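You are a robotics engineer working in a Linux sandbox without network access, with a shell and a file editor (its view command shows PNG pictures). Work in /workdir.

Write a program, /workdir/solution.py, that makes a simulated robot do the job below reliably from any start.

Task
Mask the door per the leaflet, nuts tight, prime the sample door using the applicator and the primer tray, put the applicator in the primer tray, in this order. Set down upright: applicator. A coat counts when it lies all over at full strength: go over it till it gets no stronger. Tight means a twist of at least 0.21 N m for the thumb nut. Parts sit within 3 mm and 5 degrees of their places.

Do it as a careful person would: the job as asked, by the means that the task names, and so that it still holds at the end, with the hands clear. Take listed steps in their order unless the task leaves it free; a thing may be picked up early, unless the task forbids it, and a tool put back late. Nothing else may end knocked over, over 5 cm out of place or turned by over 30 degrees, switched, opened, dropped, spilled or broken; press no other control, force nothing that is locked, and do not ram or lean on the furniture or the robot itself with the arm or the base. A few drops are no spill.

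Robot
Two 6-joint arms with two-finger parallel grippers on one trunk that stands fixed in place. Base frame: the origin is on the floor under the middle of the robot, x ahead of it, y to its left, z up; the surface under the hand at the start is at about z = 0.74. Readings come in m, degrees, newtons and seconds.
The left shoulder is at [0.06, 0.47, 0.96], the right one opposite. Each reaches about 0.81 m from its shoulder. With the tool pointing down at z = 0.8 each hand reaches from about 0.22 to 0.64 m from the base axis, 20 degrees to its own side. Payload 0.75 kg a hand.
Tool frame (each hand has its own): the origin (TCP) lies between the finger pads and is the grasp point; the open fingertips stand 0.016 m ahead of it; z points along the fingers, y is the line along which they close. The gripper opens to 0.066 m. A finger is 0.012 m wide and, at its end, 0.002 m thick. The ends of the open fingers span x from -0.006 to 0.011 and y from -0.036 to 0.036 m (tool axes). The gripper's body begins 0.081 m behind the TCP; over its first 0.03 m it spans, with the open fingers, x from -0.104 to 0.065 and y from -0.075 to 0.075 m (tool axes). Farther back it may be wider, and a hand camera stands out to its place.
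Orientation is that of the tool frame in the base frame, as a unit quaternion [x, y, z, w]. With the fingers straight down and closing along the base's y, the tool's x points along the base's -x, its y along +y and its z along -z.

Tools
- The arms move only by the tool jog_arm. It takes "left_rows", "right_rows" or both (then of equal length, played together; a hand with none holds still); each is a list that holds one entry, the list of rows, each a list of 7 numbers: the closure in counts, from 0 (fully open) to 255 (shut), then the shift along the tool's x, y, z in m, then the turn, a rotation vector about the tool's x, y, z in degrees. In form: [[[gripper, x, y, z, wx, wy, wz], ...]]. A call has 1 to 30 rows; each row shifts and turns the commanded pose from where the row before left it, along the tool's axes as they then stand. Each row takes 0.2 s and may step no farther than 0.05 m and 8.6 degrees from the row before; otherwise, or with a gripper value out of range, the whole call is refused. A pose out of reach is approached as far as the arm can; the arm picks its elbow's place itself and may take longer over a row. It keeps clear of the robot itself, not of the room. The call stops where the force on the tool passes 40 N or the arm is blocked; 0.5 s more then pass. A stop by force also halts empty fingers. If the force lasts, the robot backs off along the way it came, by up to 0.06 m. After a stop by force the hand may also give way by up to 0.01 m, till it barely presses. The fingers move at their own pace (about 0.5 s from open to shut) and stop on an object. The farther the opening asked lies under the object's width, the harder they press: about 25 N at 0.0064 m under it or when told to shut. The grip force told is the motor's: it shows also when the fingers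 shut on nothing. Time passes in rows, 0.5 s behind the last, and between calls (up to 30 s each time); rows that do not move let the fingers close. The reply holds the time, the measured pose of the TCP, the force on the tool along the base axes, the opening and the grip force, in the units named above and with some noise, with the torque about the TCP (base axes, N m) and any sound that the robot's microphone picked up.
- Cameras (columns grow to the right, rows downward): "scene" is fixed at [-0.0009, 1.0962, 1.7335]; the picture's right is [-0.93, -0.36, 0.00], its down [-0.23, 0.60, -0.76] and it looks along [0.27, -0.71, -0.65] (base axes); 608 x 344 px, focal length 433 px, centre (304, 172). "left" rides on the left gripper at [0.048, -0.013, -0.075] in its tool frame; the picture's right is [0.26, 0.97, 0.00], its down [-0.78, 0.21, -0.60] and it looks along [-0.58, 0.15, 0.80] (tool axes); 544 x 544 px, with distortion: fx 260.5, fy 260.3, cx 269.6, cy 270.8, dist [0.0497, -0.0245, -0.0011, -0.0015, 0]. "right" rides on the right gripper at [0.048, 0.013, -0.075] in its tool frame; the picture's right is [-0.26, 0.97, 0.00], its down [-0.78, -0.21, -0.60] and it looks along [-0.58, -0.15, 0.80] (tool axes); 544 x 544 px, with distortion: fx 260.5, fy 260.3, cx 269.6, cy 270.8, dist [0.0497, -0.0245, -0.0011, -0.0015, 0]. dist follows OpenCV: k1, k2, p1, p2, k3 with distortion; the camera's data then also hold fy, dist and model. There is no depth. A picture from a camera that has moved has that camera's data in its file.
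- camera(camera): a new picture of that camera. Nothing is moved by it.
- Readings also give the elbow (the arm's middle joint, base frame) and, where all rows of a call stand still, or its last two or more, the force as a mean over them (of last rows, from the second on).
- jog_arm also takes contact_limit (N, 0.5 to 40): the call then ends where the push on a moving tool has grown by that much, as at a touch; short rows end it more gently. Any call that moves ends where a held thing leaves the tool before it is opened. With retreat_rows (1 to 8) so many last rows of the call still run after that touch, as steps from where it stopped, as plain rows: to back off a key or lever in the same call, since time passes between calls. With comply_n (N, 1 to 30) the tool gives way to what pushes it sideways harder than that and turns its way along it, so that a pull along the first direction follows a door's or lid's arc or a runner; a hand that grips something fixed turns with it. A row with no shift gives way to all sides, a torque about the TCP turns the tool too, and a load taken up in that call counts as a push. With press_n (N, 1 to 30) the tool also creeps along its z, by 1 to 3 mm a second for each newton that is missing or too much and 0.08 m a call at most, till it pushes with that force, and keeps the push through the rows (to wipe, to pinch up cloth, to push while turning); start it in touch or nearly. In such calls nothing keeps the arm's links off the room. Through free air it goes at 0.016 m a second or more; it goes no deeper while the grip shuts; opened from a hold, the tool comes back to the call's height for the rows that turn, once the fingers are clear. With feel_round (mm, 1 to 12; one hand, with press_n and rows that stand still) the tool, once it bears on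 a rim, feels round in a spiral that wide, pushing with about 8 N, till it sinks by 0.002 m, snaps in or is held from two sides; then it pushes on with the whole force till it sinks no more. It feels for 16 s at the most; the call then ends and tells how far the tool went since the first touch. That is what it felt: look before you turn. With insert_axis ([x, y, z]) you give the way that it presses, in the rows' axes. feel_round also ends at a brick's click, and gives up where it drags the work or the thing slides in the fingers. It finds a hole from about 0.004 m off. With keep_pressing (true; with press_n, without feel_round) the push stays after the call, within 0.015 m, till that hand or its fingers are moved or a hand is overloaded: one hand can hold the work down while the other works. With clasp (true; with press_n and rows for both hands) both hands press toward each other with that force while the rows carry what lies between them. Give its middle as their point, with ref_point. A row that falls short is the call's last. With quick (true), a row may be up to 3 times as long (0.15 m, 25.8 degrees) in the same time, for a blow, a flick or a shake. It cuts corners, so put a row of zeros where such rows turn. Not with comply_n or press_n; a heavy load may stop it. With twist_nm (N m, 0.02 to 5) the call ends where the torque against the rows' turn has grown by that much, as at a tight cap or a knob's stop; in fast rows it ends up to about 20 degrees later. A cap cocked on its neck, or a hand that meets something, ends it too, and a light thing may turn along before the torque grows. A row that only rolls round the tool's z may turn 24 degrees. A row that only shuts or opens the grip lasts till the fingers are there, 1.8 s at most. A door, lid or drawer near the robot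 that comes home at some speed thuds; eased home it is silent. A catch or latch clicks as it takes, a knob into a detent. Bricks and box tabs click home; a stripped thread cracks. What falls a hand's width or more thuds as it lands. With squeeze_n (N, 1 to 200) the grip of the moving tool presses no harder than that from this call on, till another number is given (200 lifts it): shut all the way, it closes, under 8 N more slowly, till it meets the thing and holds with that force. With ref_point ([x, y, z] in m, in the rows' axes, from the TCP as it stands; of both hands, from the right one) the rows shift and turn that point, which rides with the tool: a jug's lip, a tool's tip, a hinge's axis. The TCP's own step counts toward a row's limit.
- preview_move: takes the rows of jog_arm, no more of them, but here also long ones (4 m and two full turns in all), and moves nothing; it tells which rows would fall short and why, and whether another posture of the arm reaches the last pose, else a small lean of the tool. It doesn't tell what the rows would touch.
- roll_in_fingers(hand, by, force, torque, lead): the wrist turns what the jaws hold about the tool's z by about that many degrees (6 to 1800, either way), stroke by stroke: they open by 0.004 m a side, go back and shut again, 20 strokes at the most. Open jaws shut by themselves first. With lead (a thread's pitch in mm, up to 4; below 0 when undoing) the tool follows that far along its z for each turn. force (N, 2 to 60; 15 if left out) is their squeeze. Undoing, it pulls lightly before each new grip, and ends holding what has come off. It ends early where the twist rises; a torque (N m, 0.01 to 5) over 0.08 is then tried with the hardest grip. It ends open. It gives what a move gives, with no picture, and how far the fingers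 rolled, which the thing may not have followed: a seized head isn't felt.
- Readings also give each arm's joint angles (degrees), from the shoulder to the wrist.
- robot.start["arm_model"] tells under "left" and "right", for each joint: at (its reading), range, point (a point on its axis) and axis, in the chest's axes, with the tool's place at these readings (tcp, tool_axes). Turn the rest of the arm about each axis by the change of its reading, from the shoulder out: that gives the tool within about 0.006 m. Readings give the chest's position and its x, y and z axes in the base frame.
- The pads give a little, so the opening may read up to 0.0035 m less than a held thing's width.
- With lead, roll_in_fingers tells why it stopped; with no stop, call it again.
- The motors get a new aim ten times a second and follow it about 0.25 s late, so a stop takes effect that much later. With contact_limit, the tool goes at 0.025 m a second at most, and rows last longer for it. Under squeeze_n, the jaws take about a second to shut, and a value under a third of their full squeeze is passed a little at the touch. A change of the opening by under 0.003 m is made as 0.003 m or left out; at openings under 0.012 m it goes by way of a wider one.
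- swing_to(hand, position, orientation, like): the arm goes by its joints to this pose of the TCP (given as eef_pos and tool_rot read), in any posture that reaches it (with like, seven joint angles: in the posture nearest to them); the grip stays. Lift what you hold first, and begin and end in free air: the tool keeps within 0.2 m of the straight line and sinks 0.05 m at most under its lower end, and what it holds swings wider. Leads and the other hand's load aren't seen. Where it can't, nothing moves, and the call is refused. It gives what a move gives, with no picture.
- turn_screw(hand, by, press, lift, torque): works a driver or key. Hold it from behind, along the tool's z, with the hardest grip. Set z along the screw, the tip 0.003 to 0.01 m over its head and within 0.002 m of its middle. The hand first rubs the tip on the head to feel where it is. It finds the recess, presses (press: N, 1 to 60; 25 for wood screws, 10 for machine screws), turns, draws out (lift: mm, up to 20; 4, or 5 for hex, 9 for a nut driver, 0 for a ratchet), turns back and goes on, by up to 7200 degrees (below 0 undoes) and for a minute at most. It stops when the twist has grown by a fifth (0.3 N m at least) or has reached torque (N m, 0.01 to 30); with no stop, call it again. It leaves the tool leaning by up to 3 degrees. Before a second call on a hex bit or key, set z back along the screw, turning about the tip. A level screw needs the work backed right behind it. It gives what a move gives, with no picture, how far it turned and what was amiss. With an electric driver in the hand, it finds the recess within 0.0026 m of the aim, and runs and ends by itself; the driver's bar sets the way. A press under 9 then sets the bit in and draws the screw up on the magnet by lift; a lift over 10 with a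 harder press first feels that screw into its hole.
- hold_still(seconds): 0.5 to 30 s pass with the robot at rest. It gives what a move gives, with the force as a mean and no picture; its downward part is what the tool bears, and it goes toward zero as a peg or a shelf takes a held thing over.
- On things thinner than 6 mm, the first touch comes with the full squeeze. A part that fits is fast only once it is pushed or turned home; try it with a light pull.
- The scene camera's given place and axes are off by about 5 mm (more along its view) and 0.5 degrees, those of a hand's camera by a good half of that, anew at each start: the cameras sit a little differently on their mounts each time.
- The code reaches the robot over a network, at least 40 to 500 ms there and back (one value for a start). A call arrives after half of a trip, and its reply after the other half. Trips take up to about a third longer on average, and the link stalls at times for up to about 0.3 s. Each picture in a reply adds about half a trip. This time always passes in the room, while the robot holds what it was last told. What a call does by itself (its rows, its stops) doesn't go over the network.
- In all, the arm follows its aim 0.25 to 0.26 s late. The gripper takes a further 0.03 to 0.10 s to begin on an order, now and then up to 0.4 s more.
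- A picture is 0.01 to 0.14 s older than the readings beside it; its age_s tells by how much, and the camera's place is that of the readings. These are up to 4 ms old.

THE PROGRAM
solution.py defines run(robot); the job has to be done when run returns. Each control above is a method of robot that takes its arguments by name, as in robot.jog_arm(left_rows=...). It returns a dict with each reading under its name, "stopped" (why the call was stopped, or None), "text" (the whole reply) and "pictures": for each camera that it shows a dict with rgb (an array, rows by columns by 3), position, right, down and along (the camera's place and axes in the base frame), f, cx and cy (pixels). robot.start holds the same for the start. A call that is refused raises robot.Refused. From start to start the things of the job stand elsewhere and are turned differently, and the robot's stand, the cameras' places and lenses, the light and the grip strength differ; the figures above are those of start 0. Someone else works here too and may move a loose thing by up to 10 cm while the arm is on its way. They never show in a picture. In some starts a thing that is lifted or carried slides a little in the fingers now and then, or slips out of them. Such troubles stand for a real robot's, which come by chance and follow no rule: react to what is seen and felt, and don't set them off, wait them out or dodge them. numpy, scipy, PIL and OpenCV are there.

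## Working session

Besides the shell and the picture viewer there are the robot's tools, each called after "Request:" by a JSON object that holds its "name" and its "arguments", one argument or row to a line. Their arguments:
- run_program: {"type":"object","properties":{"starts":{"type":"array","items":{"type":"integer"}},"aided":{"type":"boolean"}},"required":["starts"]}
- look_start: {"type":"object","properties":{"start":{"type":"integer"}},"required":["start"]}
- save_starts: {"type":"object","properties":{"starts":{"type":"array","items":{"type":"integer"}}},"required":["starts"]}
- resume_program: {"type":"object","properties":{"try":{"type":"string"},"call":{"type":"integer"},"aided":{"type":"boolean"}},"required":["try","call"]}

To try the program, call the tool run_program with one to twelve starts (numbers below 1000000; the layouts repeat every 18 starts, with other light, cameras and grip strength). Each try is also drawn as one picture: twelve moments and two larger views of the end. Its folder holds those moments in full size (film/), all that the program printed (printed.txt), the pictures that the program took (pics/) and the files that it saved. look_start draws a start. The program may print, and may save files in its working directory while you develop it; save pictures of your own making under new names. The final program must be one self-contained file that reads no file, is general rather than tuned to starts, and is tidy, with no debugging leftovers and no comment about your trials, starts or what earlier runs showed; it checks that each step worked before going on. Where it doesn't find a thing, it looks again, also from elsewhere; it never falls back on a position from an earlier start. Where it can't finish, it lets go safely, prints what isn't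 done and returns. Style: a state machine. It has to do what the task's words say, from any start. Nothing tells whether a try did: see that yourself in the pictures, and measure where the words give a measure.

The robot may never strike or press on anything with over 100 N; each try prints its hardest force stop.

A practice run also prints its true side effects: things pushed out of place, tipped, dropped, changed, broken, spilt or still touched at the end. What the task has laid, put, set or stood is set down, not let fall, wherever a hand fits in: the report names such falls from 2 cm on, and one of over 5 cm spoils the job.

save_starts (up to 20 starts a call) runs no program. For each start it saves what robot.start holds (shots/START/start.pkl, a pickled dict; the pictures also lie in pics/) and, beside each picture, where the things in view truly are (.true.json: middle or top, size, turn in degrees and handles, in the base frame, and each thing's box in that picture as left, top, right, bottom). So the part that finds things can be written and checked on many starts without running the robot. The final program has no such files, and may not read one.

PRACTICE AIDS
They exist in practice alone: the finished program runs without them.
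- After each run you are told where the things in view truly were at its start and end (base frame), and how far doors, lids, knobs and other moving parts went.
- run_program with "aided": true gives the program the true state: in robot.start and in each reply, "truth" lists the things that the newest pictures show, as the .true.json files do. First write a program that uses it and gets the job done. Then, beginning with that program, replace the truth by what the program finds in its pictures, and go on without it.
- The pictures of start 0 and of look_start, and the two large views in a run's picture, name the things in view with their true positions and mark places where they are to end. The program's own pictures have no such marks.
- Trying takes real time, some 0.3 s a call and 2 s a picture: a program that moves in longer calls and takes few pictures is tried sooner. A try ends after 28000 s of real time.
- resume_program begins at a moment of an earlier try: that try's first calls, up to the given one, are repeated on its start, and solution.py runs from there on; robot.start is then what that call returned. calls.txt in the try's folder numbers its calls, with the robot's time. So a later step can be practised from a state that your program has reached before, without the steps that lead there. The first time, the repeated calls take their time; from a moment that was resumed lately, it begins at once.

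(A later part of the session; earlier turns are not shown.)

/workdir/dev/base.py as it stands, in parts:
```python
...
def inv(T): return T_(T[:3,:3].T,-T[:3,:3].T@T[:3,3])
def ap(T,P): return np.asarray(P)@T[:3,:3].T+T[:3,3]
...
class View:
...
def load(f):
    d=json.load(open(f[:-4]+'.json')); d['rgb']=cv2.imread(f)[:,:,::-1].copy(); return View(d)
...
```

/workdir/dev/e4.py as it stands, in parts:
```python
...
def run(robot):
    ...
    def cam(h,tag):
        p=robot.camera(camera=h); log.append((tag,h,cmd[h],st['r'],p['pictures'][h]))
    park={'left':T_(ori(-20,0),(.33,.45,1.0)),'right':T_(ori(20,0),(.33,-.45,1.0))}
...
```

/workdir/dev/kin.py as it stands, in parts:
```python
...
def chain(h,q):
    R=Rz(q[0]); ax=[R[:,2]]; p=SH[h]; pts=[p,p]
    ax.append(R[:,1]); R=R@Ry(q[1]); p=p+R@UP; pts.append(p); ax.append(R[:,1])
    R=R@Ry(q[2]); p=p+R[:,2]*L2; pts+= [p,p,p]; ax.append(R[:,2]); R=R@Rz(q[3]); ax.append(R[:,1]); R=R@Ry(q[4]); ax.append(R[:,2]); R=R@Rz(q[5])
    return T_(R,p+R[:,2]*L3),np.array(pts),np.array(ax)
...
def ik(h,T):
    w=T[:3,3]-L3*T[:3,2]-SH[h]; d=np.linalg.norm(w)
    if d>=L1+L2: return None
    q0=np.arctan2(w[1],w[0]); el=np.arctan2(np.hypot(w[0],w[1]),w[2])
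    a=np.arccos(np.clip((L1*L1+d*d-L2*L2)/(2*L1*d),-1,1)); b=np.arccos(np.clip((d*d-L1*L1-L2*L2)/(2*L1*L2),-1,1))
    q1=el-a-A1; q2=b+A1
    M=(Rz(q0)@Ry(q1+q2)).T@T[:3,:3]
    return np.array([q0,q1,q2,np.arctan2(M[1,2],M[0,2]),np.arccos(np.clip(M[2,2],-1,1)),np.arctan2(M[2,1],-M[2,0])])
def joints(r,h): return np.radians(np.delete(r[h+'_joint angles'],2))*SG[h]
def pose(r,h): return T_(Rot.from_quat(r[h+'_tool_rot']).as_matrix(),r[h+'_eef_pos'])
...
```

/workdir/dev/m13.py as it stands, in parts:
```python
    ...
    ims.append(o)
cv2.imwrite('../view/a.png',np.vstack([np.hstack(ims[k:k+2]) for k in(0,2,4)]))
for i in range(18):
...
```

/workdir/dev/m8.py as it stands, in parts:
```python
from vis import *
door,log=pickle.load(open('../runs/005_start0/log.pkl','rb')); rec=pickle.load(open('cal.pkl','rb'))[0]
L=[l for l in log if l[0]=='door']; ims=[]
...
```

View /workdir/view/a.png

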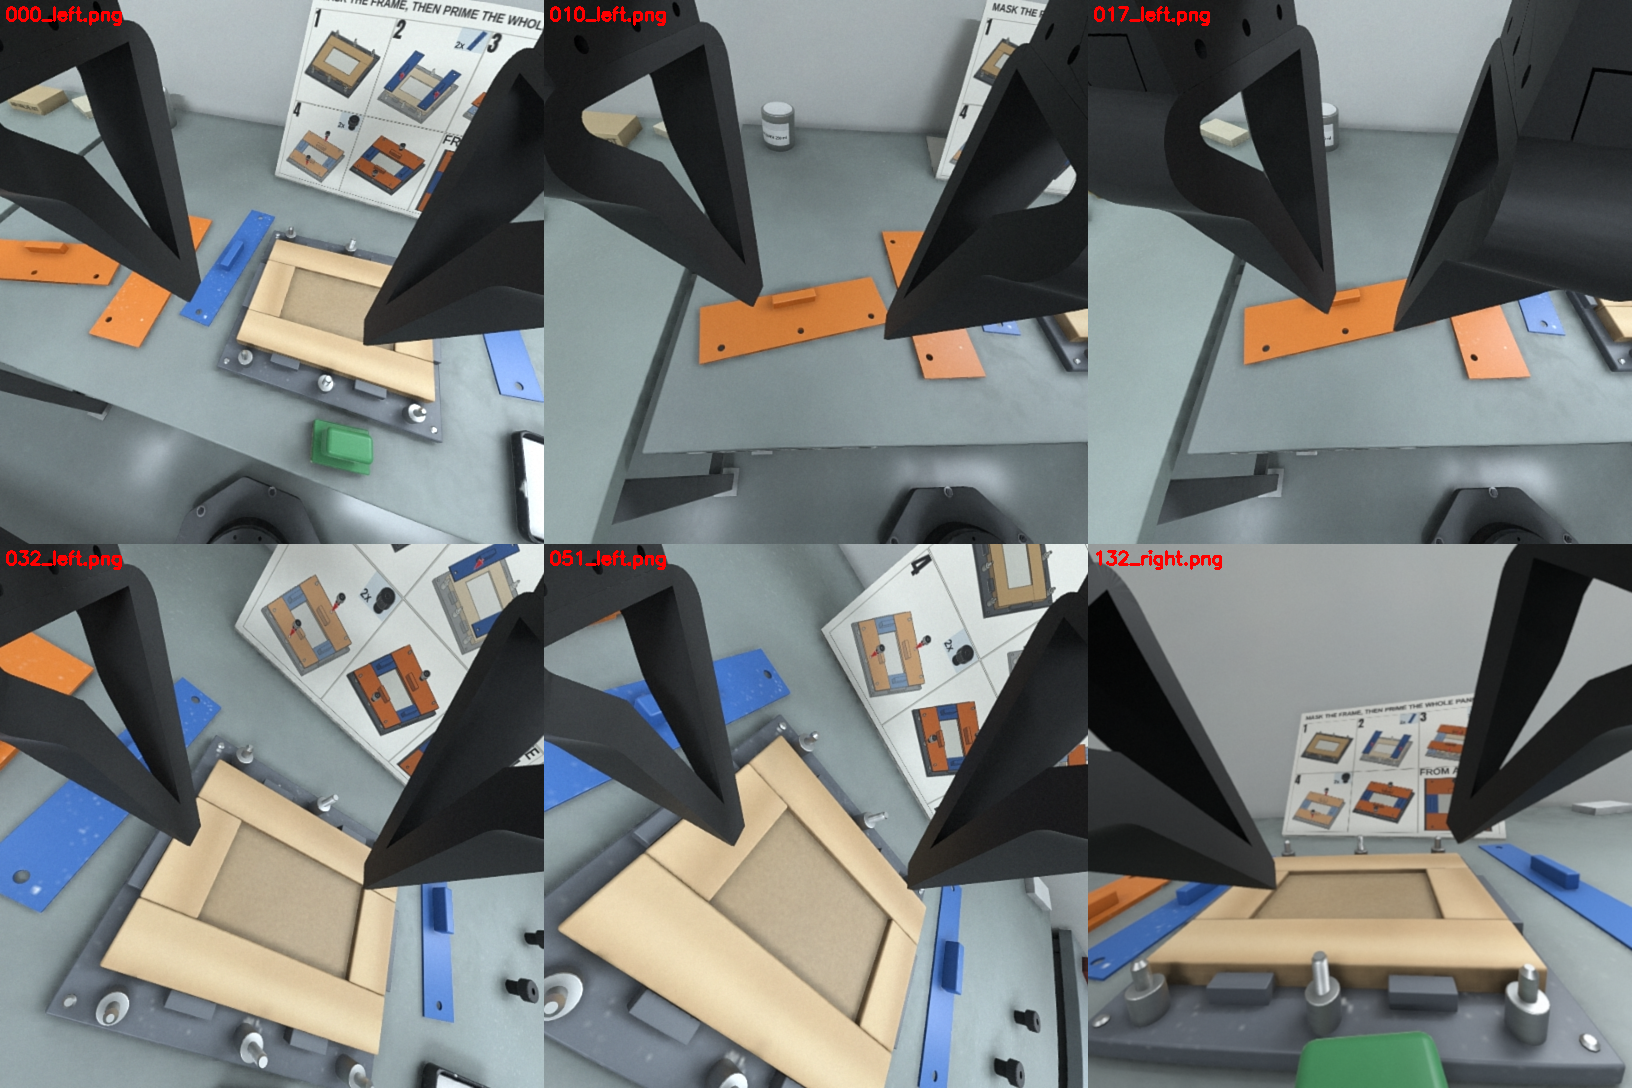

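```bash
cd /workdir/dev; cat > m14.py <<'E'
from vis import *
from kin import *
door,log=pickle.load(open('../runs/005_start0/log.pkl','rb'))
F=[a for a in log if a[0]=='finger' and a[1]=='left']
for a in F: print(a[3]['left_width'],a[3]['left_grip_force'])
r=F[0][3]; print({k:v for k,v in r.items() if k not in('text','pictures')}); print(r['text']); print({k:v for k,v in F[0][4].items() if k!='rgb'})
print(np.degrees(ik('left',pose(r,'left'))),np.degrees(joints(r,'left')))
ims=[]
for a in (F[0],F[2],F[4],F[5]):
    v=View(a[4]); im=cv2.undistort(v.rgb,v.K,v.dist); im=(255*(im/255.)**.45).astype(np.uint8)[:,:,::-1]
    im=cv2.resize(im,None,fx=1.5,fy=1.5,interpolation=cv2.INTER_CUBIC).copy()
    for t in range(0,544,50):
        cv2.line(im,(int(t*1.5),0),(int(t*1.5),816),(0,0,255),1);cv2.line(im,(0,int(t*1.5)),(816,int(t*1.5)),(0,0,255),1)
        cv2.putText(im,str(t),(int(t*1.5),12),0,.4,(255,0,0));cv2.putText(im,str(t),(0,int(t*1.5)),0,.4,(255,0,0))
    ims.append(im)
cv2.imwrite('../view/a.png',np.vstack([np.hstack(ims[:2]),np.hstack(ims[2:])]))
E
python3 m14.py; python3 m11.py 2>&1 | grep ' 15 '
```

```text
0.066 0.0
0.0502 0.0
0.035 0.1
0.0251 0.1
0.0139 0.2
0.0 19.4
0.066 0.0
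{'stopped': None, 'time_s': 7.5, 'left_eef_pos': [0.3287, 0.4506, 0.9953], 'left_tool_rot': [0.173, 0.985, -0.011, -0.003], 'left_contact_force': [8.5, -1.7, 0.9], 'left_mean force': [8.88, -1.41, 1.28], 'left_ft_torque': [0.13, 0.29, 0.01], 'left_width': 0.066, 'left_grip_force': 0.0, 'left_joint angles': [3.3, -15.1, 0.0, 118.6, 1.2, 77.0, -16.9], 'left_elbow': [0.0389, 0.4709, 1.2648], 'right_eef_pos': [0.3306, -0.4493, 0.9965], 'right_tool_rot': [-0.172, 0.985, 0.006, -0.008], 'right_contact_force': [11.8, 1.7, 3.0], 'right_mean force': [11.66, 1.97, 2.69], 'right_ft_torque': [-0.07, 0.38, -0.01], 'right_width': 0.066, 'right_grip_force': 0.0, 'right_joint angles': [3.9, -14.5, 0.0, 117.8, 0.6, 77.7, -16.0], 'right_elbow': [0.0429, -0.471, 1.2651], "left joints allow a turn about the tool's z of": [150.0, -190.0], 'chest position': [-0.0002, 0.0, 0.96], 'chest axes': [[1.0, 0.0, 0.0], [0.0, 1.0, 0.0], [0.0, 0.0, 1.0]]}
time_s: 7.5
left_eef_pos: [0.3287, 0.4506, 0.9953]
left_tool_rot: [0.173, 0.985, -0.011, -0.003]
left_contact_force: [8.5, -1.7, 0.9]
left_mean force: [8.88, -1.41, 1.28]
left_ft_torque: [0.13, 0.29, 0.01]
left_width: 0.066
left_grip_force: 0.0
left_joint angles: [3.3, -15.1, 0.0, 118.6, 1.2, 77.0, -16.9]
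left_elbow: [0.0389, 0.4709, 1.2648]
right_eef_pos: [0.3306, -0.4493, 0.9965]
right_tool_rot: [-0.172, 0.985, 0.006, -0.008]
right_contact_force: [11.8, 1.7, 3.0]
right_mean force: [11.66, 1.97, 2.69]
right_ft_torque: [-0.07, 0.38, -0.01]
right_width: 0.066
right_grip_force: 0.0
right_joint angles: [3.9, -14.5, 0.0, 117.8, 0.6, 77.7, -16.0]
right_elbow: [0.0429, -0.471, 1.2651]
left joints allow a turn about the tool's z of: [150.0, -190.0]
chest position: [-0.0002, 0.0, 0.96]
chest axes: [[1.0, 0.0, 0.0], [0.0, 1.0, 0.0], [0.0, 0.0, 1.0]]
{'position': array([0.2803, 0.4556, 1.071 ]), 'right': array([ 0.0896,  0.9958, -0.022 ]), 'down': array([ 0.8055, -0.0595,  0.5896]), 'along': array([ 0.5858, -0.0705, -0.8074]), 'f': 260.5, 'cx': 269.6, 'cy': 270.8, 'fy': 260.3, 'dist': array([ 0.0497, -0.0245, -0.0011, -0.0015,  0.    ]), 'model': 'radial', 'age_s': 0.108}
[ -3.2312 -15.0846 118.5975  -1.2433  76.9792  16.9772] [ -3.3 -15.1 118.6  -1.2  77.   16.9]
0 l 15 rms 0.250 off [ 0.66  0.18  0.02 -2.53 -0.21 -2.35] cam [2.  0.3 1.2] [-0.23  0.13  0.07] base [-0.2  3.8  0.4] flex [-0.01 -0.02 -0.39 -0.15] tilt [ 0.13 -0.14] edge [0.05 0.09 0.05]
0 r 15 rms 0.555 off [ 0.68  1.1   0.41 -1.88  0.47 -0.08] cam [-1.   1.3  8. ] [-0.1   0.08  0.05] base [ 1.1 -1.2  3.9] flex [-0.05 -0.2  -0.03  0.02] tilt [-0.13 -0.36] edge [0.08 0.17 0.19]
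1 l 15 rms 0.250 off [ 0.47  0.33 -0.14 -2.03 -1.68  0.08] cam [3.  0.3 0.3] [-0.14  0.03  0.01] base [-7.   2.8  0.8] flex [-0.03 -0.15 -0.23 -0.06] tilt [0.16 0.19] edge [ 0.05 -0.13 -0.13]
1 r 15 rms 0.235 off [ 0.55  0.4  -0.45 -1.86  0.11  1.5 ] cam [-3.8 -0.2  6. ] [-0.24  0.04  0.04] base [-1.1  1.4  2.8] flex [-0.02 -0.02 -0.04  0.  ] tilt [-0.15  0.19] edge [0.12 0.11 0.16]
2 l 15 rms 0.272 off [-0.52  0.28  0.18  1.68  0.92 -2.62] cam [-1.  -2.  -0.6] [0.3  0.13 0.09] base [ 6.2 -0.5  1.1] flex [-0.02  0.01 -0.11 -0.14] tilt [ 0.16 -0.14] edge [0.15 0.13 0.16]
2 r 15 rms 0.223 off [ 0.84 -0.62  0.16 -3.07  0.29  2.34] cam [-1.2  2.3  2.8] [ 0.18 -0.17 -0.12] base [-0.2  4.3  1.2] flex [-0.01 -0.08 -0.45 -0.23] tilt [-0.79  0.5 ] edge [ 0.05 -0.    0.09]
3 l 15 rms 0.263 off [ 1.05 -0.58 -0.06 -3.48  1.5   1.54] cam [ 1.9 -1.8 -2. ] [-0.23  0.2   0.17] base [ 4.6  3.6 -0.6] flex [ 0.01 -0.07 -0.08  0.08] tilt [-0.17  0.46] edge [0.25 0.07 0.03]
3 r 15 rms 0.246 off [ 0.24 -0.44  0.33 -1.1   0.21  0.67] cam [-3.5 -1.9  0. ] [-0.03  0.19  0.15] base [0.2 3.1 0.7] flex [ 0.01 -0.08 -0.18 -0.2 ] tilt [-0.44  0.13] edge [0.13 0.11 0.09]
```

View /workdir/view/a.png

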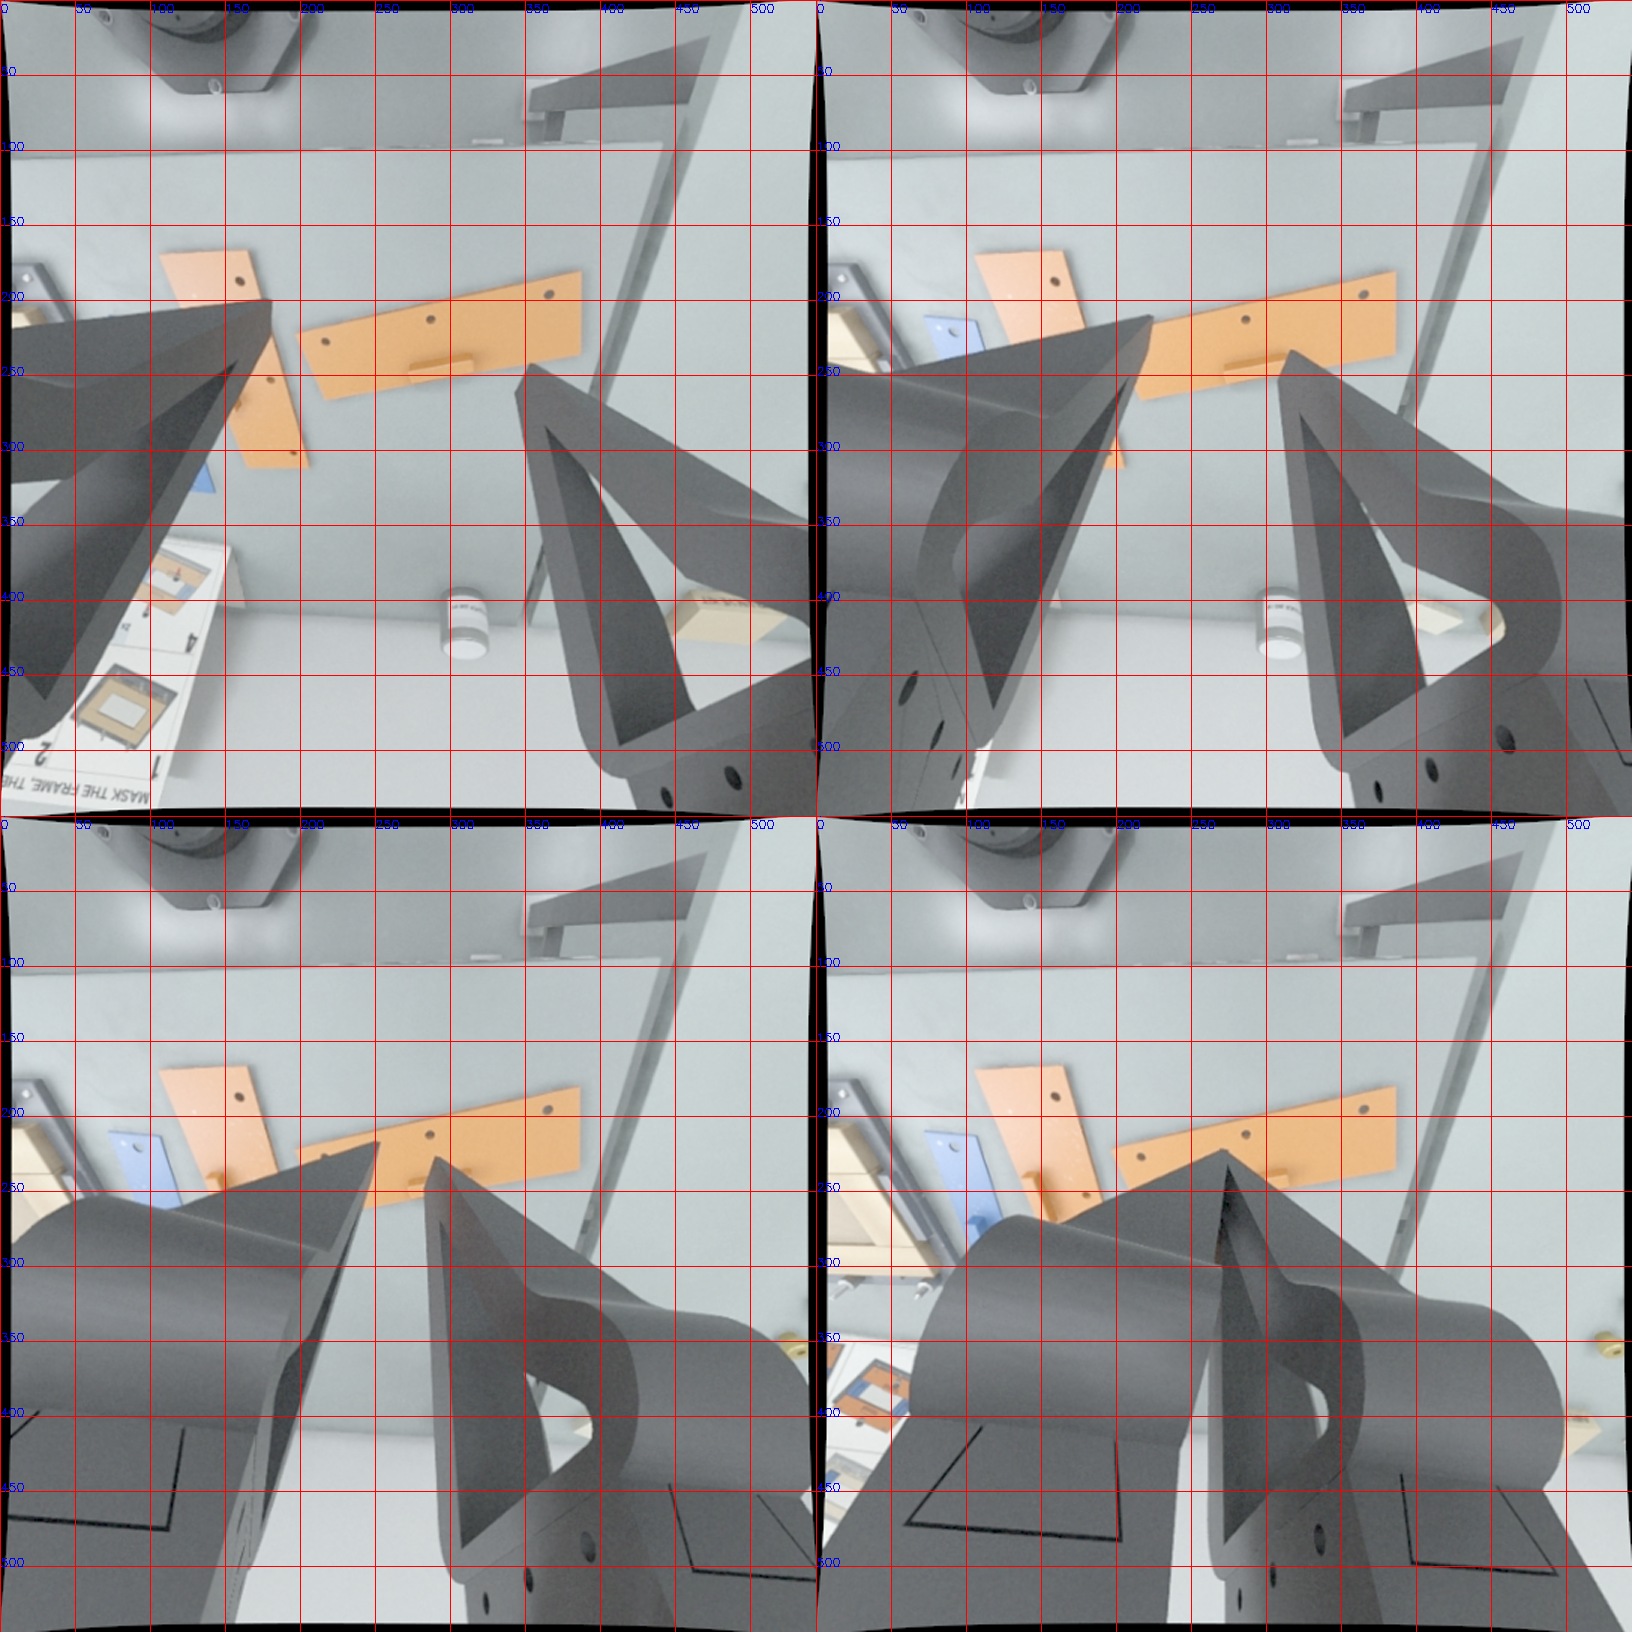

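```bash
cd /workdir/dev; cat > m15.py <<'E'
from vis import *
from kin import *
CAM=pickle.load(open('cam.pkl','rb')); M=CAM[0,'left'][0]; print(M, CAM[0,'left'][1])
f=260.4;c=np.array([269.6,270.8]); W=[.066,.035,.0139,0]
pts={'tipA':(1,[(353,242),(316,233),(291,226.5),(272,222)]),'tipB':(1,[(343,262),(307,252),(283,246),None]),'holebase':(1,[(413,497),(351,492),(307,487),(272,485)]),
'base-x':(1,[(418,518),(354,514),(309,511),(273,509)]),'screw1':(1,[(488,518),(410,513),(352,509),(305,505)]),'hump':(1,[None,(495,400),(425,395),(364,392)]),
'outer':(1,[None,None,(540,400),(498,405)]),'outerlow':(1,[None,None,(533,455),(484,449)]),'ridge':(1,[None,(480,335),(440,327),(410,321)]),'LtipA':(-1,[(180,199),(224,210),(253,217),(272,222)]),
'Louter':(-1,[None,None,(60,252),(130,266)]),'Lrect':(-1,[None,None,(122,407),(199,414)]),'Lrect2':(-1,[None,None,(112,475),(203,483)])}
for k,(s,uv) in pts.items():
    def r(x):
        o=[]
        for w,p in zip(W,uv):
            if p is None: continue
            P=ap(inv(M),x+[0,s*w/2,0]); o+=list(P[:2]/P[2]*f+c-p)
        return o
    z=least_squares(r,[0,0,-.02]); print(k,np.round(z.x*1000,1),np.abs(z.fun).max().round(1))
E
python3 m15.py
```

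```text
[[ 0.2558 -0.7739 -0.5793  0.0493]
 [ 0.9667  0.204   0.1543 -0.0127]
 [-0.0012 -0.5995  0.8004 -0.0737]
 [ 0.      0.      0.      1.    ]] [[ 0.2555 -0.7759 -0.5768  0.0473]
 [ 0.9668  0.2059  0.1513 -0.0131]
 [ 0.0014 -0.5963  0.8028 -0.0749]
 [ 0.      0.      0.      1.    ]]
tipA [ 7.1 -0.3 15.4] 0.9
tipB [-1.9 -0.8 14.7] 1.4
holebase [-16.2   5.5 -57.1] 1.9
base-x [-17.9   6.1 -60.5] 2.0
screw1 [  0.3   6.2 -63.5] 2.6
hump [ 24.9   5.1 -58. ] 5.9
outer [ 22.6  27.4 -55.5] 5.7
outerlow [ 22.4  19.9 -62.1] 0.1
ridge [ 16.9  26.6 -36.2] 0.9
LtipA [ 8.3 -0.9 13.3] 0.5
Louter [ 29.5 -23.1 -50.8] 0.1
Lrect [ 22.5 -12.6 -62.1] 1.0
Lrect2 [ 22.5 -11.2 -67.1] 0.5
```

```bash
mkdir -p /workdir/src; cd /workdir/src; cat > a_geo.py <<'E'
"""Masks the sample door, tightens the thumb nuts, primes the panel and puts the applicator in the tray.

Lengths are in metres, angles in radians. The work frame has its origin on the table under the middle of
the door, x away from the robot, y to its left and z up.
"""
import itertools

import cv2
import numpy as np
from scipy.optimize import least_squares
from scipy.spatial.transform import Rotation

DEG = np.pi / 180
UP = np.array([0.0, 0.0, 1.0])


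class Trouble(Exception):
    """A step did not work out."""


# ---------------------------------------------------------------- geometry

def rot_x(a):
    c, s = np.cos(a), np.sin(a)
    return np.array([[1, 0, 0], [0, c, -s], [0, s, c]])


def rot_y(a):
    c, s = np.cos(a), np.sin(a)
    return np.array([[c, 0, s], [0, 1, 0], [-s, 0, c]])


def rot_z(a):
    c, s = np.cos(a), np.sin(a)
    return np.array([[c, -s, 0], [s, c, 0], [0, 0, 1]])


def frame(rot=np.eye(3), at=(0, 0, 0)):
    pose = np.eye(4)
    pose[:3, :3], pose[:3, 3] = rot, at
    return pose


def inverse(pose):
    return frame(pose[:3, :3].T, -pose[:3, :3].T @ pose[:3, 3])


def apply(pose, points):
    return np.asarray(points) @ pose[:3, :3].T + pose[:3, 3]


def turn_of(vector):
    return cv2.Rodrigues(np.asarray(vector, float))[0]


def vector_of(rot):
    return Rotation.from_matrix(rot).as_rotvec()


def nudged(pose, change):
    """The pose shifted by change[:3] and turned by change[3:] about its own origin, in the outer axes."""
    return frame(turn_of(change[3:]) @ pose[:3, :3], pose[:3, 3] + change[:3])


def change_of(start, end):
    return np.r_[end[:3, 3] - start[:3, 3], vector_of(end[:3, :3] @ start[:3, :3].T)]


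def shifted(pose, by):
    return frame(pose[:3, :3], pose[:3, 3] + by)


def yaw_of(pose):
    return np.arctan2(pose[1, 0], pose[0, 0])


def unit(vector):
    return vector / np.linalg.norm(vector, axis=-1, keepdims=True)


def pointing(heading, lean=0.0, bank=0.0):
    """Tool axes: fingers down, leaning toward the heading, with the camera on the side they come from."""
    return rot_z(heading) @ rot_y(-lean) @ rot_x(bank) @ np.diag([-1.0, 1.0, -1.0])


# ---------------------------------------------------------------- kinematics, from the shoulder

UPPER_ARM, FOREARM, HAND_LENGTH = np.array([0.0595, 0.0, 0.3]), 0.3, 0.1998
UPPER_LENGTH, UPPER_BEND = np.linalg.norm(UPPER_ARM), np.arctan2(UPPER_ARM[0], UPPER_ARM[2])
JOINT_LOW = np.array([-120, -95, 28, -160, 14, -165]) * DEG
JOINT_HIGH = np.array([120, 66, 160, 160, 120, 165]) * DEG


def linkage(q):
    """The tool's pose, and a point on and the direction of each joint's axis."""
    r0 = rot_z(q[0])
    r1 = r0 @ rot_y(q[1])
    r2 = r1 @ rot_y(q[2])
    r3 = r2 @ rot_z(q[3])
    r4 = r3 @ rot_y(q[4])
    elbow = r1 @ UPPER_ARM
    wrist = elbow + FOREARM * r2[:, 2]
    points = np.array([np.zeros(3), np.zeros(3), elbow, wrist, wrist, wrist])
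    axes = np.array([UP, r0[:, 1], r0[:, 1], r2[:, 2], r3[:, 1], r4[:, 2]])
    return frame(r4 @ rot_z(q[5]), wrist + HAND_LENGTH * r4[:, 2]), points, axes


def forward(q):
    return linkage(q)[0]


def jacobian(q):
    tool, points, axes = linkage(q)
    return np.vstack([np.cross(axes, tool[:3, 3] - points).T, axes.T])


def backward(tool):
    """The joint angles for a pose of the tool, elbow up; None where it is too far."""
    wrist = tool[:3, 3] - HAND_LENGTH * tool[:3, 2]
    span = np.linalg.norm(wrist)
    if not 0.05 < span < UPPER_LENGTH + FOREARM:
        return None
    lift = np.arccos((UPPER_LENGTH ** 2 + span ** 2 - FOREARM ** 2) / (2 * UPPER_LENGTH * span))
    bend = np.arccos((span ** 2 - UPPER_LENGTH ** 2 - FOREARM ** 2) / (2 * UPPER_LENGTH * FOREARM))
    q0 = np.arctan2(wrist[1], wrist[0])
    q1 = np.arctan2(np.hypot(wrist[0], wrist[1]), wrist[2]) - lift - UPPER_BEND
    q2 = bend + UPPER_BEND
    m = (rot_z(q0) @ rot_y(q1 + q2)).T @ tool[:3, :3]
    return np.array([q0, q1, q2, np.arctan2(m[1, 2], m[0, 2]), np.arccos(np.clip(m[2, 2], -1, 1)),
                     np.arctan2(m[2, 1], -m[2, 0])])


def gravity_load(q):
    """Roughly the torque of the arm's own weight at each joint."""
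    tool, points, axes = linkage(q)
    centres = np.array([points[2] / 2, (points[2] + points[3]) / 2, points[3] + 0.08 * tool[:3, 2]])
    carried = np.array([[7.8, 6.9, 7.8]] * 2 + [[0, 6.9, 7.8]] + [[0, 0, 7.8]] * 3)
    lever = carried @ centres - carried.sum(1)[:, None] * points
    return lever[:, 0] * axes[:, 1] - lever[:, 1] * axes[:, 0]
E
cd /workdir/dev; cat > t1.py <<'E'
import sys; sys.path.insert(0,'../src')
from a_geo import *
import kin,time
def gtorque(h,q):
    T,pts,ax=kin.chain(h,q); m=[(.8,(pts[1]+pts[2])/2,2),(.7,(pts[2]+pts[3])/2,3),(.8,pts[3]+T[:3,2]*.08,6)]
    return np.array([sum(np.cross(c-pts[j],[0,0,-9.81*k])@ax[j] for k,c,n in m if j<n) for j in range(6)])
q=np.array([.3,.4,1.2,.5,1.1,.3]); print(gtorque('left',q),gravity_load(q)); print(backward(forward(q)))
t=time.time()
for i in range(1000): gravity_load(q)
print(time.time()-t)
import pickle
s=pickle.load(open('../shots/3/start.pkl','rb')); print(s.keys()); print(s['arm_model'])
E
python3 t1.py
```

```text
[ 0.      6.8523  3.6533 -0.2681  0.2335 -0.    ] [ 0.      6.8345  3.6422 -0.2665  0.2321 -0.    ]
[0.3 0.4 1.2 0.5 1.1 0.3]
0.12545990943908691
dict_keys(['stopped', 'text', 'time_s', 'left_eef_pos', 'left_tool_rot', 'left_contact_force', 'left_ft_torque', 'left_width', 'left_grip_force', 'left_joint angles', 'left_elbow', 'right_eef_pos', 'right_tool_rot', 'right_contact_force', 'right_ft_torque', 'right_width', 'right_grip_force', 'right_joint angles', 'right_elbow', 'chest position', 'chest axes', 'pictures', 'arm_model'])
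{'left': {'at': [60.05, 14.4, 0.0, 65.8, -0.01, 100.42, 60.04], 'range': [[-175.0, 175.0], [-104.0, 70.0], [0.0, 0.0], [2.0, 178.0], [-175.0, 175.0], [-105.0, 126.0], [-175.0, 175.0]], 'point': [[0.06, 0.47, -0.048], [0.06, 0.47, 0.0], [0.06, 0.47, 0.0], [0.126, 0.3554, 0.2758], [0.2244, 0.1846, 0.3098], [0.2736, 0.0992, 0.3269], [0.2731, 0.1002, 0.2221]], 'axis': [[0.0, 0.0, -1.0], [0.8665, 0.4992, 0.0], [0.0, 0.0, 0.0], [0.8665, 0.4992, 0.0], [-0.4919, 0.8538, -0.1703], [0.8665, 0.4993, 0.0002], [0.0052, -0.0094, 0.9999]], 'slides': [False, False, False, False, False, False, False], 'tcp': [0.2727, 0.1011, 0.1271], 'tool_axes': [[-1.0, -0.0007, 0.0044], [-0.0006, 1.0, 0.0094], [-0.0044, 0.0094, -0.9999]]}, 'right': {'at': [40.2, 6.1, 0.0, 88.95, 0.15, 85.56, 40.03], 'range': [[-175.0, 175.0], [-104.0, 70.0], [0.0, 0.0], [2.0, 178.0], [-175.0, 175.0], [-105.0, 126.0], [-175.0, 175.0]], 'point': [[0.06, -0.47, -0.0481], [0.06, -0.47, 0.0], [0.06, -0.47, 0.0], [0.1296, -0.4112, 0.292], [0.2817, -0.2826, 0.2744], [0.3578, -0.2183, 0.2656], [0.3568, -0.2188, 0.1608]], 'axis': [[0.0, 0.0, 1.0], [-0.6455, 0.7638, 0.0], [0.0, 0.0, 0.0], [-0.6455, 0.7638, 0.0], [0.7608, 0.643, -0.088], [-0.6453, 0.7639, 0.0026], [-0.0098, -0.0049, -0.9999]], 'slides': [False, False, False, False, False, False, False], 'tcp': [0.3559, -0.2193, 0.0658], 'tool_axes': [[-1.0, -0.0019, 0.009], [-0.0019, 1.0, -0.0049], [-0.009, -0.0049, -0.9999]]}}
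```

```bash
cd /workdir/src; cat > b_shapes.py <<'E'
from a_geo import *


# ---------------------------------------------------------------- shapes

def rectangle(length, width, x=0.0, y=0.0):
    return np.array([(-1, -1), (1, -1), (1, 1), (-1, 1)]) * (length / 2, width / 2) + (x, y)


def circle(diameter, x=0.0, y=0.0, corners=20):
    a = np.arange(corners) * 2 * np.pi / corners
    return np.c_[np.cos(a), np.sin(a)] * diameter / 2 + (x, y)


def edge(start, end, outward, face_a, face_b):
    """Samples along an edge: place, direction, the side away from the colour, and its two faces' normals."""
    count = max(1, int(np.linalg.norm(end - start) / 0.003))
    places = start + np.outer((np.arange(count) + 0.5) / count, end - start)
    return np.array([(p, unit(end - start), outward, face_a, face_b) for p in places])


def sides(polygon):
    """Each side of a polygon as its ends and its outward normal; a clockwise polygon is a hole."""
    ends = np.c_[polygon, np.zeros(len(polygon))]
    return [(a, b, unit(np.cross(b - a, UP))) for a, b in zip(ends, np.roll(ends, -1, 0))]


def prism_edges(polygon, low, high, upright=True):
    walls = sides(polygon)
    found = []
    for (a, b, out), (_, _, before) in zip(walls, walls[-1:] + walls[:-1]):
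        found.append(edge(a + high * UP, b + high * UP, out + UP, out, UP))
        found.append(edge(a + low * UP, b + low * UP, out - UP, out, -UP))
        if upright:
            found.append(edge(a + low * UP, a + high * UP, out + before, out, before))
    return np.concatenate(found)


def flat_edges(polygon, height):
    return np.concatenate([edge(a + height * UP, b + height * UP, out, UP, -UP) for a, b, out in sides(polygon)])


class Shape:
    """A thing of one colour made of upright prisms, each given as polygon, foot and top."""

    def __init__(self, colour, prisms, holes=(), edges=None, lines=None):
        self.colour, self.prisms = colour, prisms
        outer = [prism_edges(*p) for p in prisms]
        self.solids = [e[:, 0] for e in outer]
        self.edges = np.concatenate(outer) if edges is None else edges
        self.holes = [prism_edges(h[::-1], *prisms[0][1:], upright=False) for h in holes]
        self.lines = lines
        self.points = np.concatenate([s[::max(1, len(s) // 120)] for s in self.solids])
        self.boxes = [(np.r_[p.min(0), low], np.r_[p.max(0), high]) for p, low, high in prisms]
        self.height = max(high for _, _, high in prisms)


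DOOR_TOP, PANEL_TOP, PLATE = 0.030, 0.027, 0.003
PANEL = np.array([0.090, 0.150])
POST_X, PIN_Y, PIN_TOP, STUD_TOP = 0.108, 0.100, 0.0465, 0.050
DOOR = Shape('wood', [(rectangle(0.180, 0.240), 0.012, DOOR_TOP)],
             edges=flat_edges(rectangle(0.179, 0.239), DOOR_TOP),
             lines=flat_edges(rectangle(*PANEL + 0.0005)[::-1], DOOR_TOP))
E
cat > c_eye.py <<'E'
from b_shapes import *


# ---------------------------------------------------------------- seeing

CONTRAST = {'wood': (0.6, 0.4, 0.0), 'blue': (-1.0, 0.0, 1.0), 'orange': (1.0, 0.0, -1.0),
            'green': (-0.5, 1.0, -0.5), 'black': (-0.33, -0.33, -0.33), 'white': (0.33, 0.33, 0.33)}


def camera_pose(picture):
    u, _, vt = np.linalg.svd(np.c_[picture['right'], picture['down'], picture['along']])
    return frame(u @ vt, picture['position'])


def chroma(rgb):
    """Log ratios of red and of blue to green, and the brightness."""
    level = np.log(cv2.GaussianBlur(rgb.astype(np.float32), (0, 0), 0.8) + 8)
    return level[..., 0] - level[..., 1], level[..., 2] - level[..., 1], np.exp(level.mean(2)) - 8


def colour_cast(rgb):
    """The chroma and the brightness of the greys in a picture."""
    red, blue, light = chroma(rgb)
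    grey = (light > 62) & (light < 227) & (np.hypot(red, blue) < 0.25)
    greys = np.c_[red[grey], blue[grey], light[grey]]
    cast = np.median(greys, 0)
    for _ in range(3):
        cast = np.median(greys[np.linalg.norm(greys[:, :2] - cast[:2], axis=1) < 0.1], 0)
    return cast


def sample(image, pixels, outside=0, mode=cv2.INTER_LINEAR):
    pixels = pixels.astype(np.float32)
    return cv2.remap(image, pixels[..., 0], pixels[..., 1], mode, borderValue=outside)


def grown(mask, size):
    return cv2.dilate(mask.astype(np.uint8), np.ones((size, size), np.uint8)) > 0


class View:
    """A picture freed of lens distortion and colour cast, with its camera's pose in the work frame."""

    def __init__(self, picture, pose, cast):
        self.pose = pose
        self.focal = np.array([picture['f'], picture.get('fy', picture['f'])])
        self.centre = np.array([picture['cx'], picture['cy']])
        matrix = np.array([[self.focal[0], 0, self.centre[0]], [0, self.focal[1], self.centre[1]], [0, 0, 1]])
        self.size = picture['rgb'].shape[:2]
        maps = cv2.initUndistortRectifyMap(matrix, np.array(picture.get('dist', np.zeros(5)), float), None,
                                           matrix, self.size[::-1], cv2.CV_32FC1)
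        self.rgb = cv2.remap(picture['rgb'], *maps, cv2.INTER_CUBIC)
        self.balance = np.exp([-cast[0], 0, -cast[1]])
        red, blue, light = chroma(self.rgb)
        red, blue, warm = red - cast[0], blue - cast[1], red - blue - cast[0] + cast[1]
        wood = (warm > 0.16) & (warm < 0.7) & (blue < -0.1) & (red > -0.03) & (light > 70)
        if wood.any():
            wood &= light > 0.66 * np.percentile(light[wood], 70)
        plain = np.hypot(red, blue) < 0.3
        black = plain & (light < 58)
        self.masks = {'wood': wood, 'black': black,
                      'orange': (warm > 0.62) & (blue < -0.25) & (red > 0.2) & (light > 35),
                      'blue': (warm < -0.24) & (blue > 0.14) & (light > 45),
                      'green': (red + blue < -0.36) & (red < -0.2) & (light > 30),
                      'white': plain & (light > min(1.25 * cast[2], 225))}
        self.blind = grown(self.rgb.max(2) == 0, 5)
        self.dark = grown(cv2.morphologyEx(black.astype(np.uint8), cv2.MORPH_OPEN, np.ones((7, 7), np.uint8)), 3)

    def hidden(self, colour):
        """Where a thing of this colour could be without showing."""
        return self.blind if colour in ('black', 'white') else self.blind & ~self.masks[colour] | self.dark

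    def project(self, points):
        """Pixels and depths of points."""
        seen = (points - self.pose[:3, 3]) @ self.pose[:3, :3]
        return seen[..., :2] / np.maximum(seen[..., 2:], 1e-4) * self.focal + self.centre, seen[..., 2]

    def cover(self, solids):
        """The mask of convex bodies, each given by points on its edges."""
        mask = np.zeros(self.size, np.uint8)
        for solid in solids:
            pixels, depth = self.project(solid)
            pixels = pixels[(depth > 0.004) & (np.abs(pixels).max(1) < 20000)]
            if len(pixels) > 2:
                cv2.fillConvexPoly(mask, cv2.convexHull(np.round(pixels * 8).astype(np.int32)), 1, shift=3)
        return mask > 0

    def outline(self, edges, pose):
        """Of these edge samples, those on the outline: their places, pixels and outward normals."""
        eye = apply(inverse(pose), self.pose[:3, 3]) - edges[:, 0]
        edges = edges[(eye * edges[:, 3]).sum(1) * (eye * edges[:, 4]).sum(1) < 0]
        pixels, depth = self.project(apply(pose, edges[:, 0]))
        along, outward = (self.project(apply(pose, edges[:, 0] + 1e-4 * edges[:, k]))[0] - pixels for k in (1, 2))
        normals = unit(along[:, ::-1] * (1, -1) + 1e-12)
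        normals *= np.sign((normals * outward).sum(1))[:, None]
        inside = (depth > 0.02) & (pixels > 4).all(1) & (pixels < np.array(self.size[::-1]) - 5).all(1)
        return edges[inside, 0], pixels[inside], normals[inside]

    def match(self, shape, pose, reach):
        """Pairs samples of the shape's outline with the nearest edges of its colour.

        Gives the places on the shape, the pixels found, the normals, and how many samples should show.
        """
        def across(pixels, steps):
            return pixels[:, None] + np.asarray(steps, float)[:, None] * normals[:, None]

        places, pixels, normals = self.outline(shape.edges, pose)
        if len(places) and len(shape.solids) > 1:
            body = self.cover([apply(pose, s) for s in shape.solids]).astype(np.float32)
            clear = sample(body, across(pixels, [2.5]))[:, 0] < 0.5
            places, pixels, normals = places[clear], pixels[clear], normals[clear]
        extras = [self.outline(h, pose) for h in shape.holes] if reach <= 4 else []
        searched = len(places) + sum(len(e[0]) for e in extras)
        if shape.lines is not None and reach <= 4:
            extras.append(self.outline(shape.lines, pose))
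        places, pixels, normals = (np.concatenate(x) for x in zip((places, pixels, normals), *extras))
        if not len(places):
            return places, pixels, normals, 0
        hidden, colour = (m.astype(np.float32) for m in (self.hidden(shape.colour), self.masks[shape.colour]))
        due = (sample(hidden, across(pixels, [-3, 0, 3]), 1).max(1) < 0.01).sum()
        steps = np.arange(-reach - 2, reach + 3.0)
        inside = sample(colour, across(pixels, steps)) > 0.5
        ends = inside[:, :-3] & inside[:, 1:-2] & ~inside[:, 2:-1] & ~inside[:, 3:]
        distance = np.where(ends, steps[1:-2] + 0.5, 1e3)
        distance = distance[np.arange(len(places)), np.abs(distance).argmin(1)]
        distance[searched:] = np.where(inside[searched:, reach - 1], 0, 1e3)
        good = distance < 1e3
        pixels = pixels + (good * distance)[:, None] * normals
        good &= sample(hidden, across(pixels, [-3, 0, 3]), 1).max(1) < 0.01
        contrast = self.rgb.astype(np.float32) @ np.float32(CONTRAST[shape.colour] * self.balance)
        steps = np.arange(-4, 4.01, 0.25)
        profile = sum(sample(contrast, across(pixels + k * normals[:, ::-1] * (1, -1), steps), mode=cv2.INTER_CUBIC)
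                      for k in (-0.8, 0, 0.8)) / 3
        slope = profile[:, :-4] - profile[:, 4:]
        good &= slope.max(1) > 6
        slope = np.maximum(slope - 0.5 * slope.max(1, keepdims=True), 0)
        pixels = pixels + (slope @ steps[2:-2] / (slope.sum(1) + 1e-9))[:, None] * normals
        return places[good], pixels[good], normals[good], due


class Fit:
    """The pose at which a shape's outline lies on the edges of its colour in some views.

    The spread tells how far the guess may be off, along and about the axes of the work frame.
    """

    def __init__(self, shape, guess, views, spread, reaches=(16, 8, 4, 3)):
        self.pose, self.count, self.share = guess, 0, 0.0
        prior = 1 / np.square(spread)
        for reach in np.repeat(reaches, 2):
            matches = [view.match(shape, self.pose, reach) for view in views]
            if sum(len(m[0]) for m in matches) < 8:
                return
            scale = max(0.5, reach / 6)
            for _ in range(4):
                misses, slopes = (np.concatenate(x) for x in zip(*map(self.misfit, views, matches)))
                weighted = slopes.T / (scale ** 2 + misses ** 2)
                self.information = weighted @ slopes
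                self.pose = nudged(self.pose, -np.linalg.solve(self.information + np.diag(prior),
                                                               weighted @ misses + prior * change_of(guess, self.pose)))
        self.count = int((np.abs(misses) < 1.2).sum())
        self.share = self.count / max(1, sum(m[3] for m in matches))

    def misfit(self, view, match):
        places, found, normals, _ = match
        points = apply(self.pose, places)
        pixels, depth = view.project(points)
        pull = np.c_[normals * view.focal, -((pixels - view.centre) * normals).sum(1)] / depth[:, None]
        pull = pull @ view.pose[:3, :3].T
        return ((pixels - found) * normals).sum(1), np.c_[pull, np.cross(points - self.pose[:3, 3], pull)]


def evidence(views, colour, height, low, high, cell):
    """A map of a level plane: up to 1 where the views show the colour, down to -1 where they show another."""
    grid = np.stack(np.meshgrid(*(np.arange(a, b, cell) for a, b in zip(low, high)), [height], indexing='ij'), -1)
    votes, voters = np.zeros((2,) + grid.shape[:2], np.float32)
    for view in views:
        pixels, depth = view.project(grid[:, :, 0])
        seen = (depth > 0.03) & (sample(view.hidden(colour).astype(np.float32), pixels, 1) < 0.5)
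        votes += seen * (2 * sample(view.masks[colour].astype(np.float32), pixels) - 1)
        voters += seen
    return votes / np.maximum(voters, 1)


def best_places(views, colour, polygon, height, low, high, yaws, count, cell=0.003):
    """Where on a level plane the colour best fills the polygon and ends at its rim: scores and poses."""
    chart = evidence(views, colour, height, low, high, cell)
    half = int(np.linalg.norm(polygon, axis=1).max() / cell) + 5
    scores = []
    for yaw in yaws:
        inner = np.zeros((2 * half + 1,) * 2, np.uint8)
        corners = polygon @ rot_z(yaw)[:2, :2].T / cell + half
        cv2.fillConvexPoly(inner, np.round(corners[:, ::-1] * 8).astype(np.int32), 1, shift=3)
        rim = grown(inner, 7) & ~grown(inner, 3)
        pattern = 0.65 * inner / inner.sum() - 0.35 * rim / rim.sum()
        scores.append(cv2.filter2D(chart, -1, pattern.astype(np.float32), borderType=cv2.BORDER_CONSTANT))
    best, turn = np.max(scores, 0), np.argmax(scores, 0)
    found = []
    for _ in range(count):
        i, j = np.unravel_index(best.argmax(), best.shape)
        found.append((best[i, j], frame(rot_z(yaws[turn[i, j]]), (low[0] + i * cell, low[1] + j * cell, 0))))
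        cv2.circle(best, (int(j), int(i)), int(0.7 * np.ptp(polygon, axis=0).min() / cell), -1.0, -1)
    return found
E
cd /workdir/dev; cat > t2.py <<'E'
import sys; sys.path.insert(0,'../src')
from c_eye import *
import pickle,time,json
np.set_printoptions(precision=3,suppress=True,linewidth=150)
for s in range(18):
    st=pickle.load(open(f'../shots/{s}/start.pkl','rb')); tr=json.load(open(f'../shots/{s}/pics/000_scene.true.json'))['things']
    d=[t for t in tr if t['name']=='sample door']; d=np.array(d[0]['centre'][:2]) if d else np.zeros(2)
    o=f'{s} {d} '
    V=[]
    for c,p in st['pictures'].items():
        cast=colour_cast(p['rgb']); v=View(p,shifted(camera_pose(p),(0,0,-.74)),cast); V.append(v)
        t=time.time(); sc,T=best_places([v],'wood',DOOR.prisms[0][0],DOOR_TOP,(.15,-.5),(.85,.5),np.arange(-30,31,5)*DEG,1,.005)[0]
        o+=f'| {c[0]} {cast[2]:.0f} {sc:.2f} {np.round((T[:2,3]-d)*1000)} {yaw_of(T)/DEG:.0f} '
        if c!='scene':
            f=Fit(DOOR,T,[v],[.03]*3+[.08]*3,(30,16,8,4,3)); o+=f'n{f.count} {f.share:.2f} '
    print(o,'%.2f'%(time.time()-t))
E
python3 t2.py
```

```text
0 [ 0.495 -0.02 ] | s 128 0.90 [ 0. -5.] 0 | r 144 0.34 [  5. -10.] 0 n121 1.01 | l 157 0.76 [10. -5.] -5 n341 1.00  0.33
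1 [0.445 0.18 ] | s 122 0.86 [-5. 15.] 0 | r 153 0.29 [-10. -25.] 0 n147 0.97 | l 156 0.78 [-20.   0.] 0 n393 1.00  0.33
2 [0.395 0.13 ] | s 142 0.97 [15.  0.] 0 | r 185 0.22 [-15.  20.] 0 n92 0.99 | l 157 0.78 [ -5. -15.] 0 n359 0.97  0.32
3 [0.495 0.08 ] | s 123 0.61 [-10.  25.] 0 | r 172 0.26 [-15.   5.] 0 n102 0.94 | l 147 0.82 [-5. 15.] 0 n392 1.00  0.33
4 [0.445 0.13 ] | s 135 0.88 [ 5. 15.] 0 | r 170 0.38 [ 5. -5.] 0 n125 0.88 | l 163 0.82 [-20.   0.] 0 n406 1.00  0.33
5 [0.445 0.18 ] | s 125 0.92 [10.  0.] 0 | r 159 0.21 [ 45. -40.] -30 n78 0.96 | l 168 0.81 [20.  0.] 0 n378 0.98  0.33
6 [ 0.445 -0.02 ] | s 133 0.62 [-5. 10.] 0 | r 144 0.38 [15.  5.] 0 n161 0.95 | l 136 0.69 [-10.   5.] 0 n344 1.00  0.33
7 [0.445 0.08 ] | s 133 0.94 [ -0. -10.] 0 | r 139 0.35 [-10. -15.] 0 n126 1.00 | l 140 0.84 [20.  5.] 0 n372 1.00  0.35
8 [0.495 0.03 ] | s 129 0.97 [-5.  0.] 0 | r 149 0.12 [ 165. -175.] 20 n0 0.00 | l 154 0.78 [ 25. -15.] 0 n348 1.00  0.35
9 [0.445 0.08 ] | s 138 0.85 [-0. -5.] 0 | r 150 0.32 [ 15. -30.] 0 n136 1.01 | l 144 0.78 [-10.   5.] 0 n400 1.00  0.36
10 [0.445 0.08 ] | s 144 0.90 [-5. -5.] 0 | r 152 0.42 [  5. -25.] 0 n197 0.97 | l 147 0.77 [-5. -5.] 0 n370 1.00  0.36
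11 [0.495 0.03 ] | s 116 0.64 [ 0. -5.] 0 | r 135 0.27 [  0. -10.] 0 n121 0.96 | l 147 0.66 [ 0. -5.] 0 n304 1.00  0.36
12 [0.445 0.13 ] | s 117 0.86 [-5. 15.] 0 | r 167 0.46 [-30.  10.] 10 n195 0.94 | l 149 0.82 [5. 5.] 5 n375 1.00  0.37
13 [0.445 0.08 ] | s 143 0.56 [20. 35.] -5 | r 147 0.14 [10. -5.] 0 n61 0.94 | l 145 0.84 [-5. -0.] 5 n388 1.00  0.35
14 [0.445 0.13 ] | s 139 0.97 [ -0. -25.] 0 | r 150 0.37 [ 15. -55.] 0 n169 0.99 | l 149 0.84 [30. 15.] -5 n365 1.00  0.36
15 [0.395 0.08 ] | s 155 0.92 [ 0. -5.] 0 | r 162 0.54 [-20.  30.] 0 n213 1.00 | l 185 0.79 [-5.  5.] 0 n395 0.98  0.36
16 [0.395 0.03 ] | s 118 0.92 [ 5. -5.] 0 | r 159 0.41 [-15.  10.] 0 n156 0.93 | l 140 0.84 [15. 20.] 0 n404 1.00  0.38
17 [0.495 0.08 ] | s 130 0.90 [ 0. 10.] 0 | r 146 0.37 [10. -5.] 0 n175 1.01 | l 127 0.73 [-5. 25.] 0 n348 1.00  0.37
```

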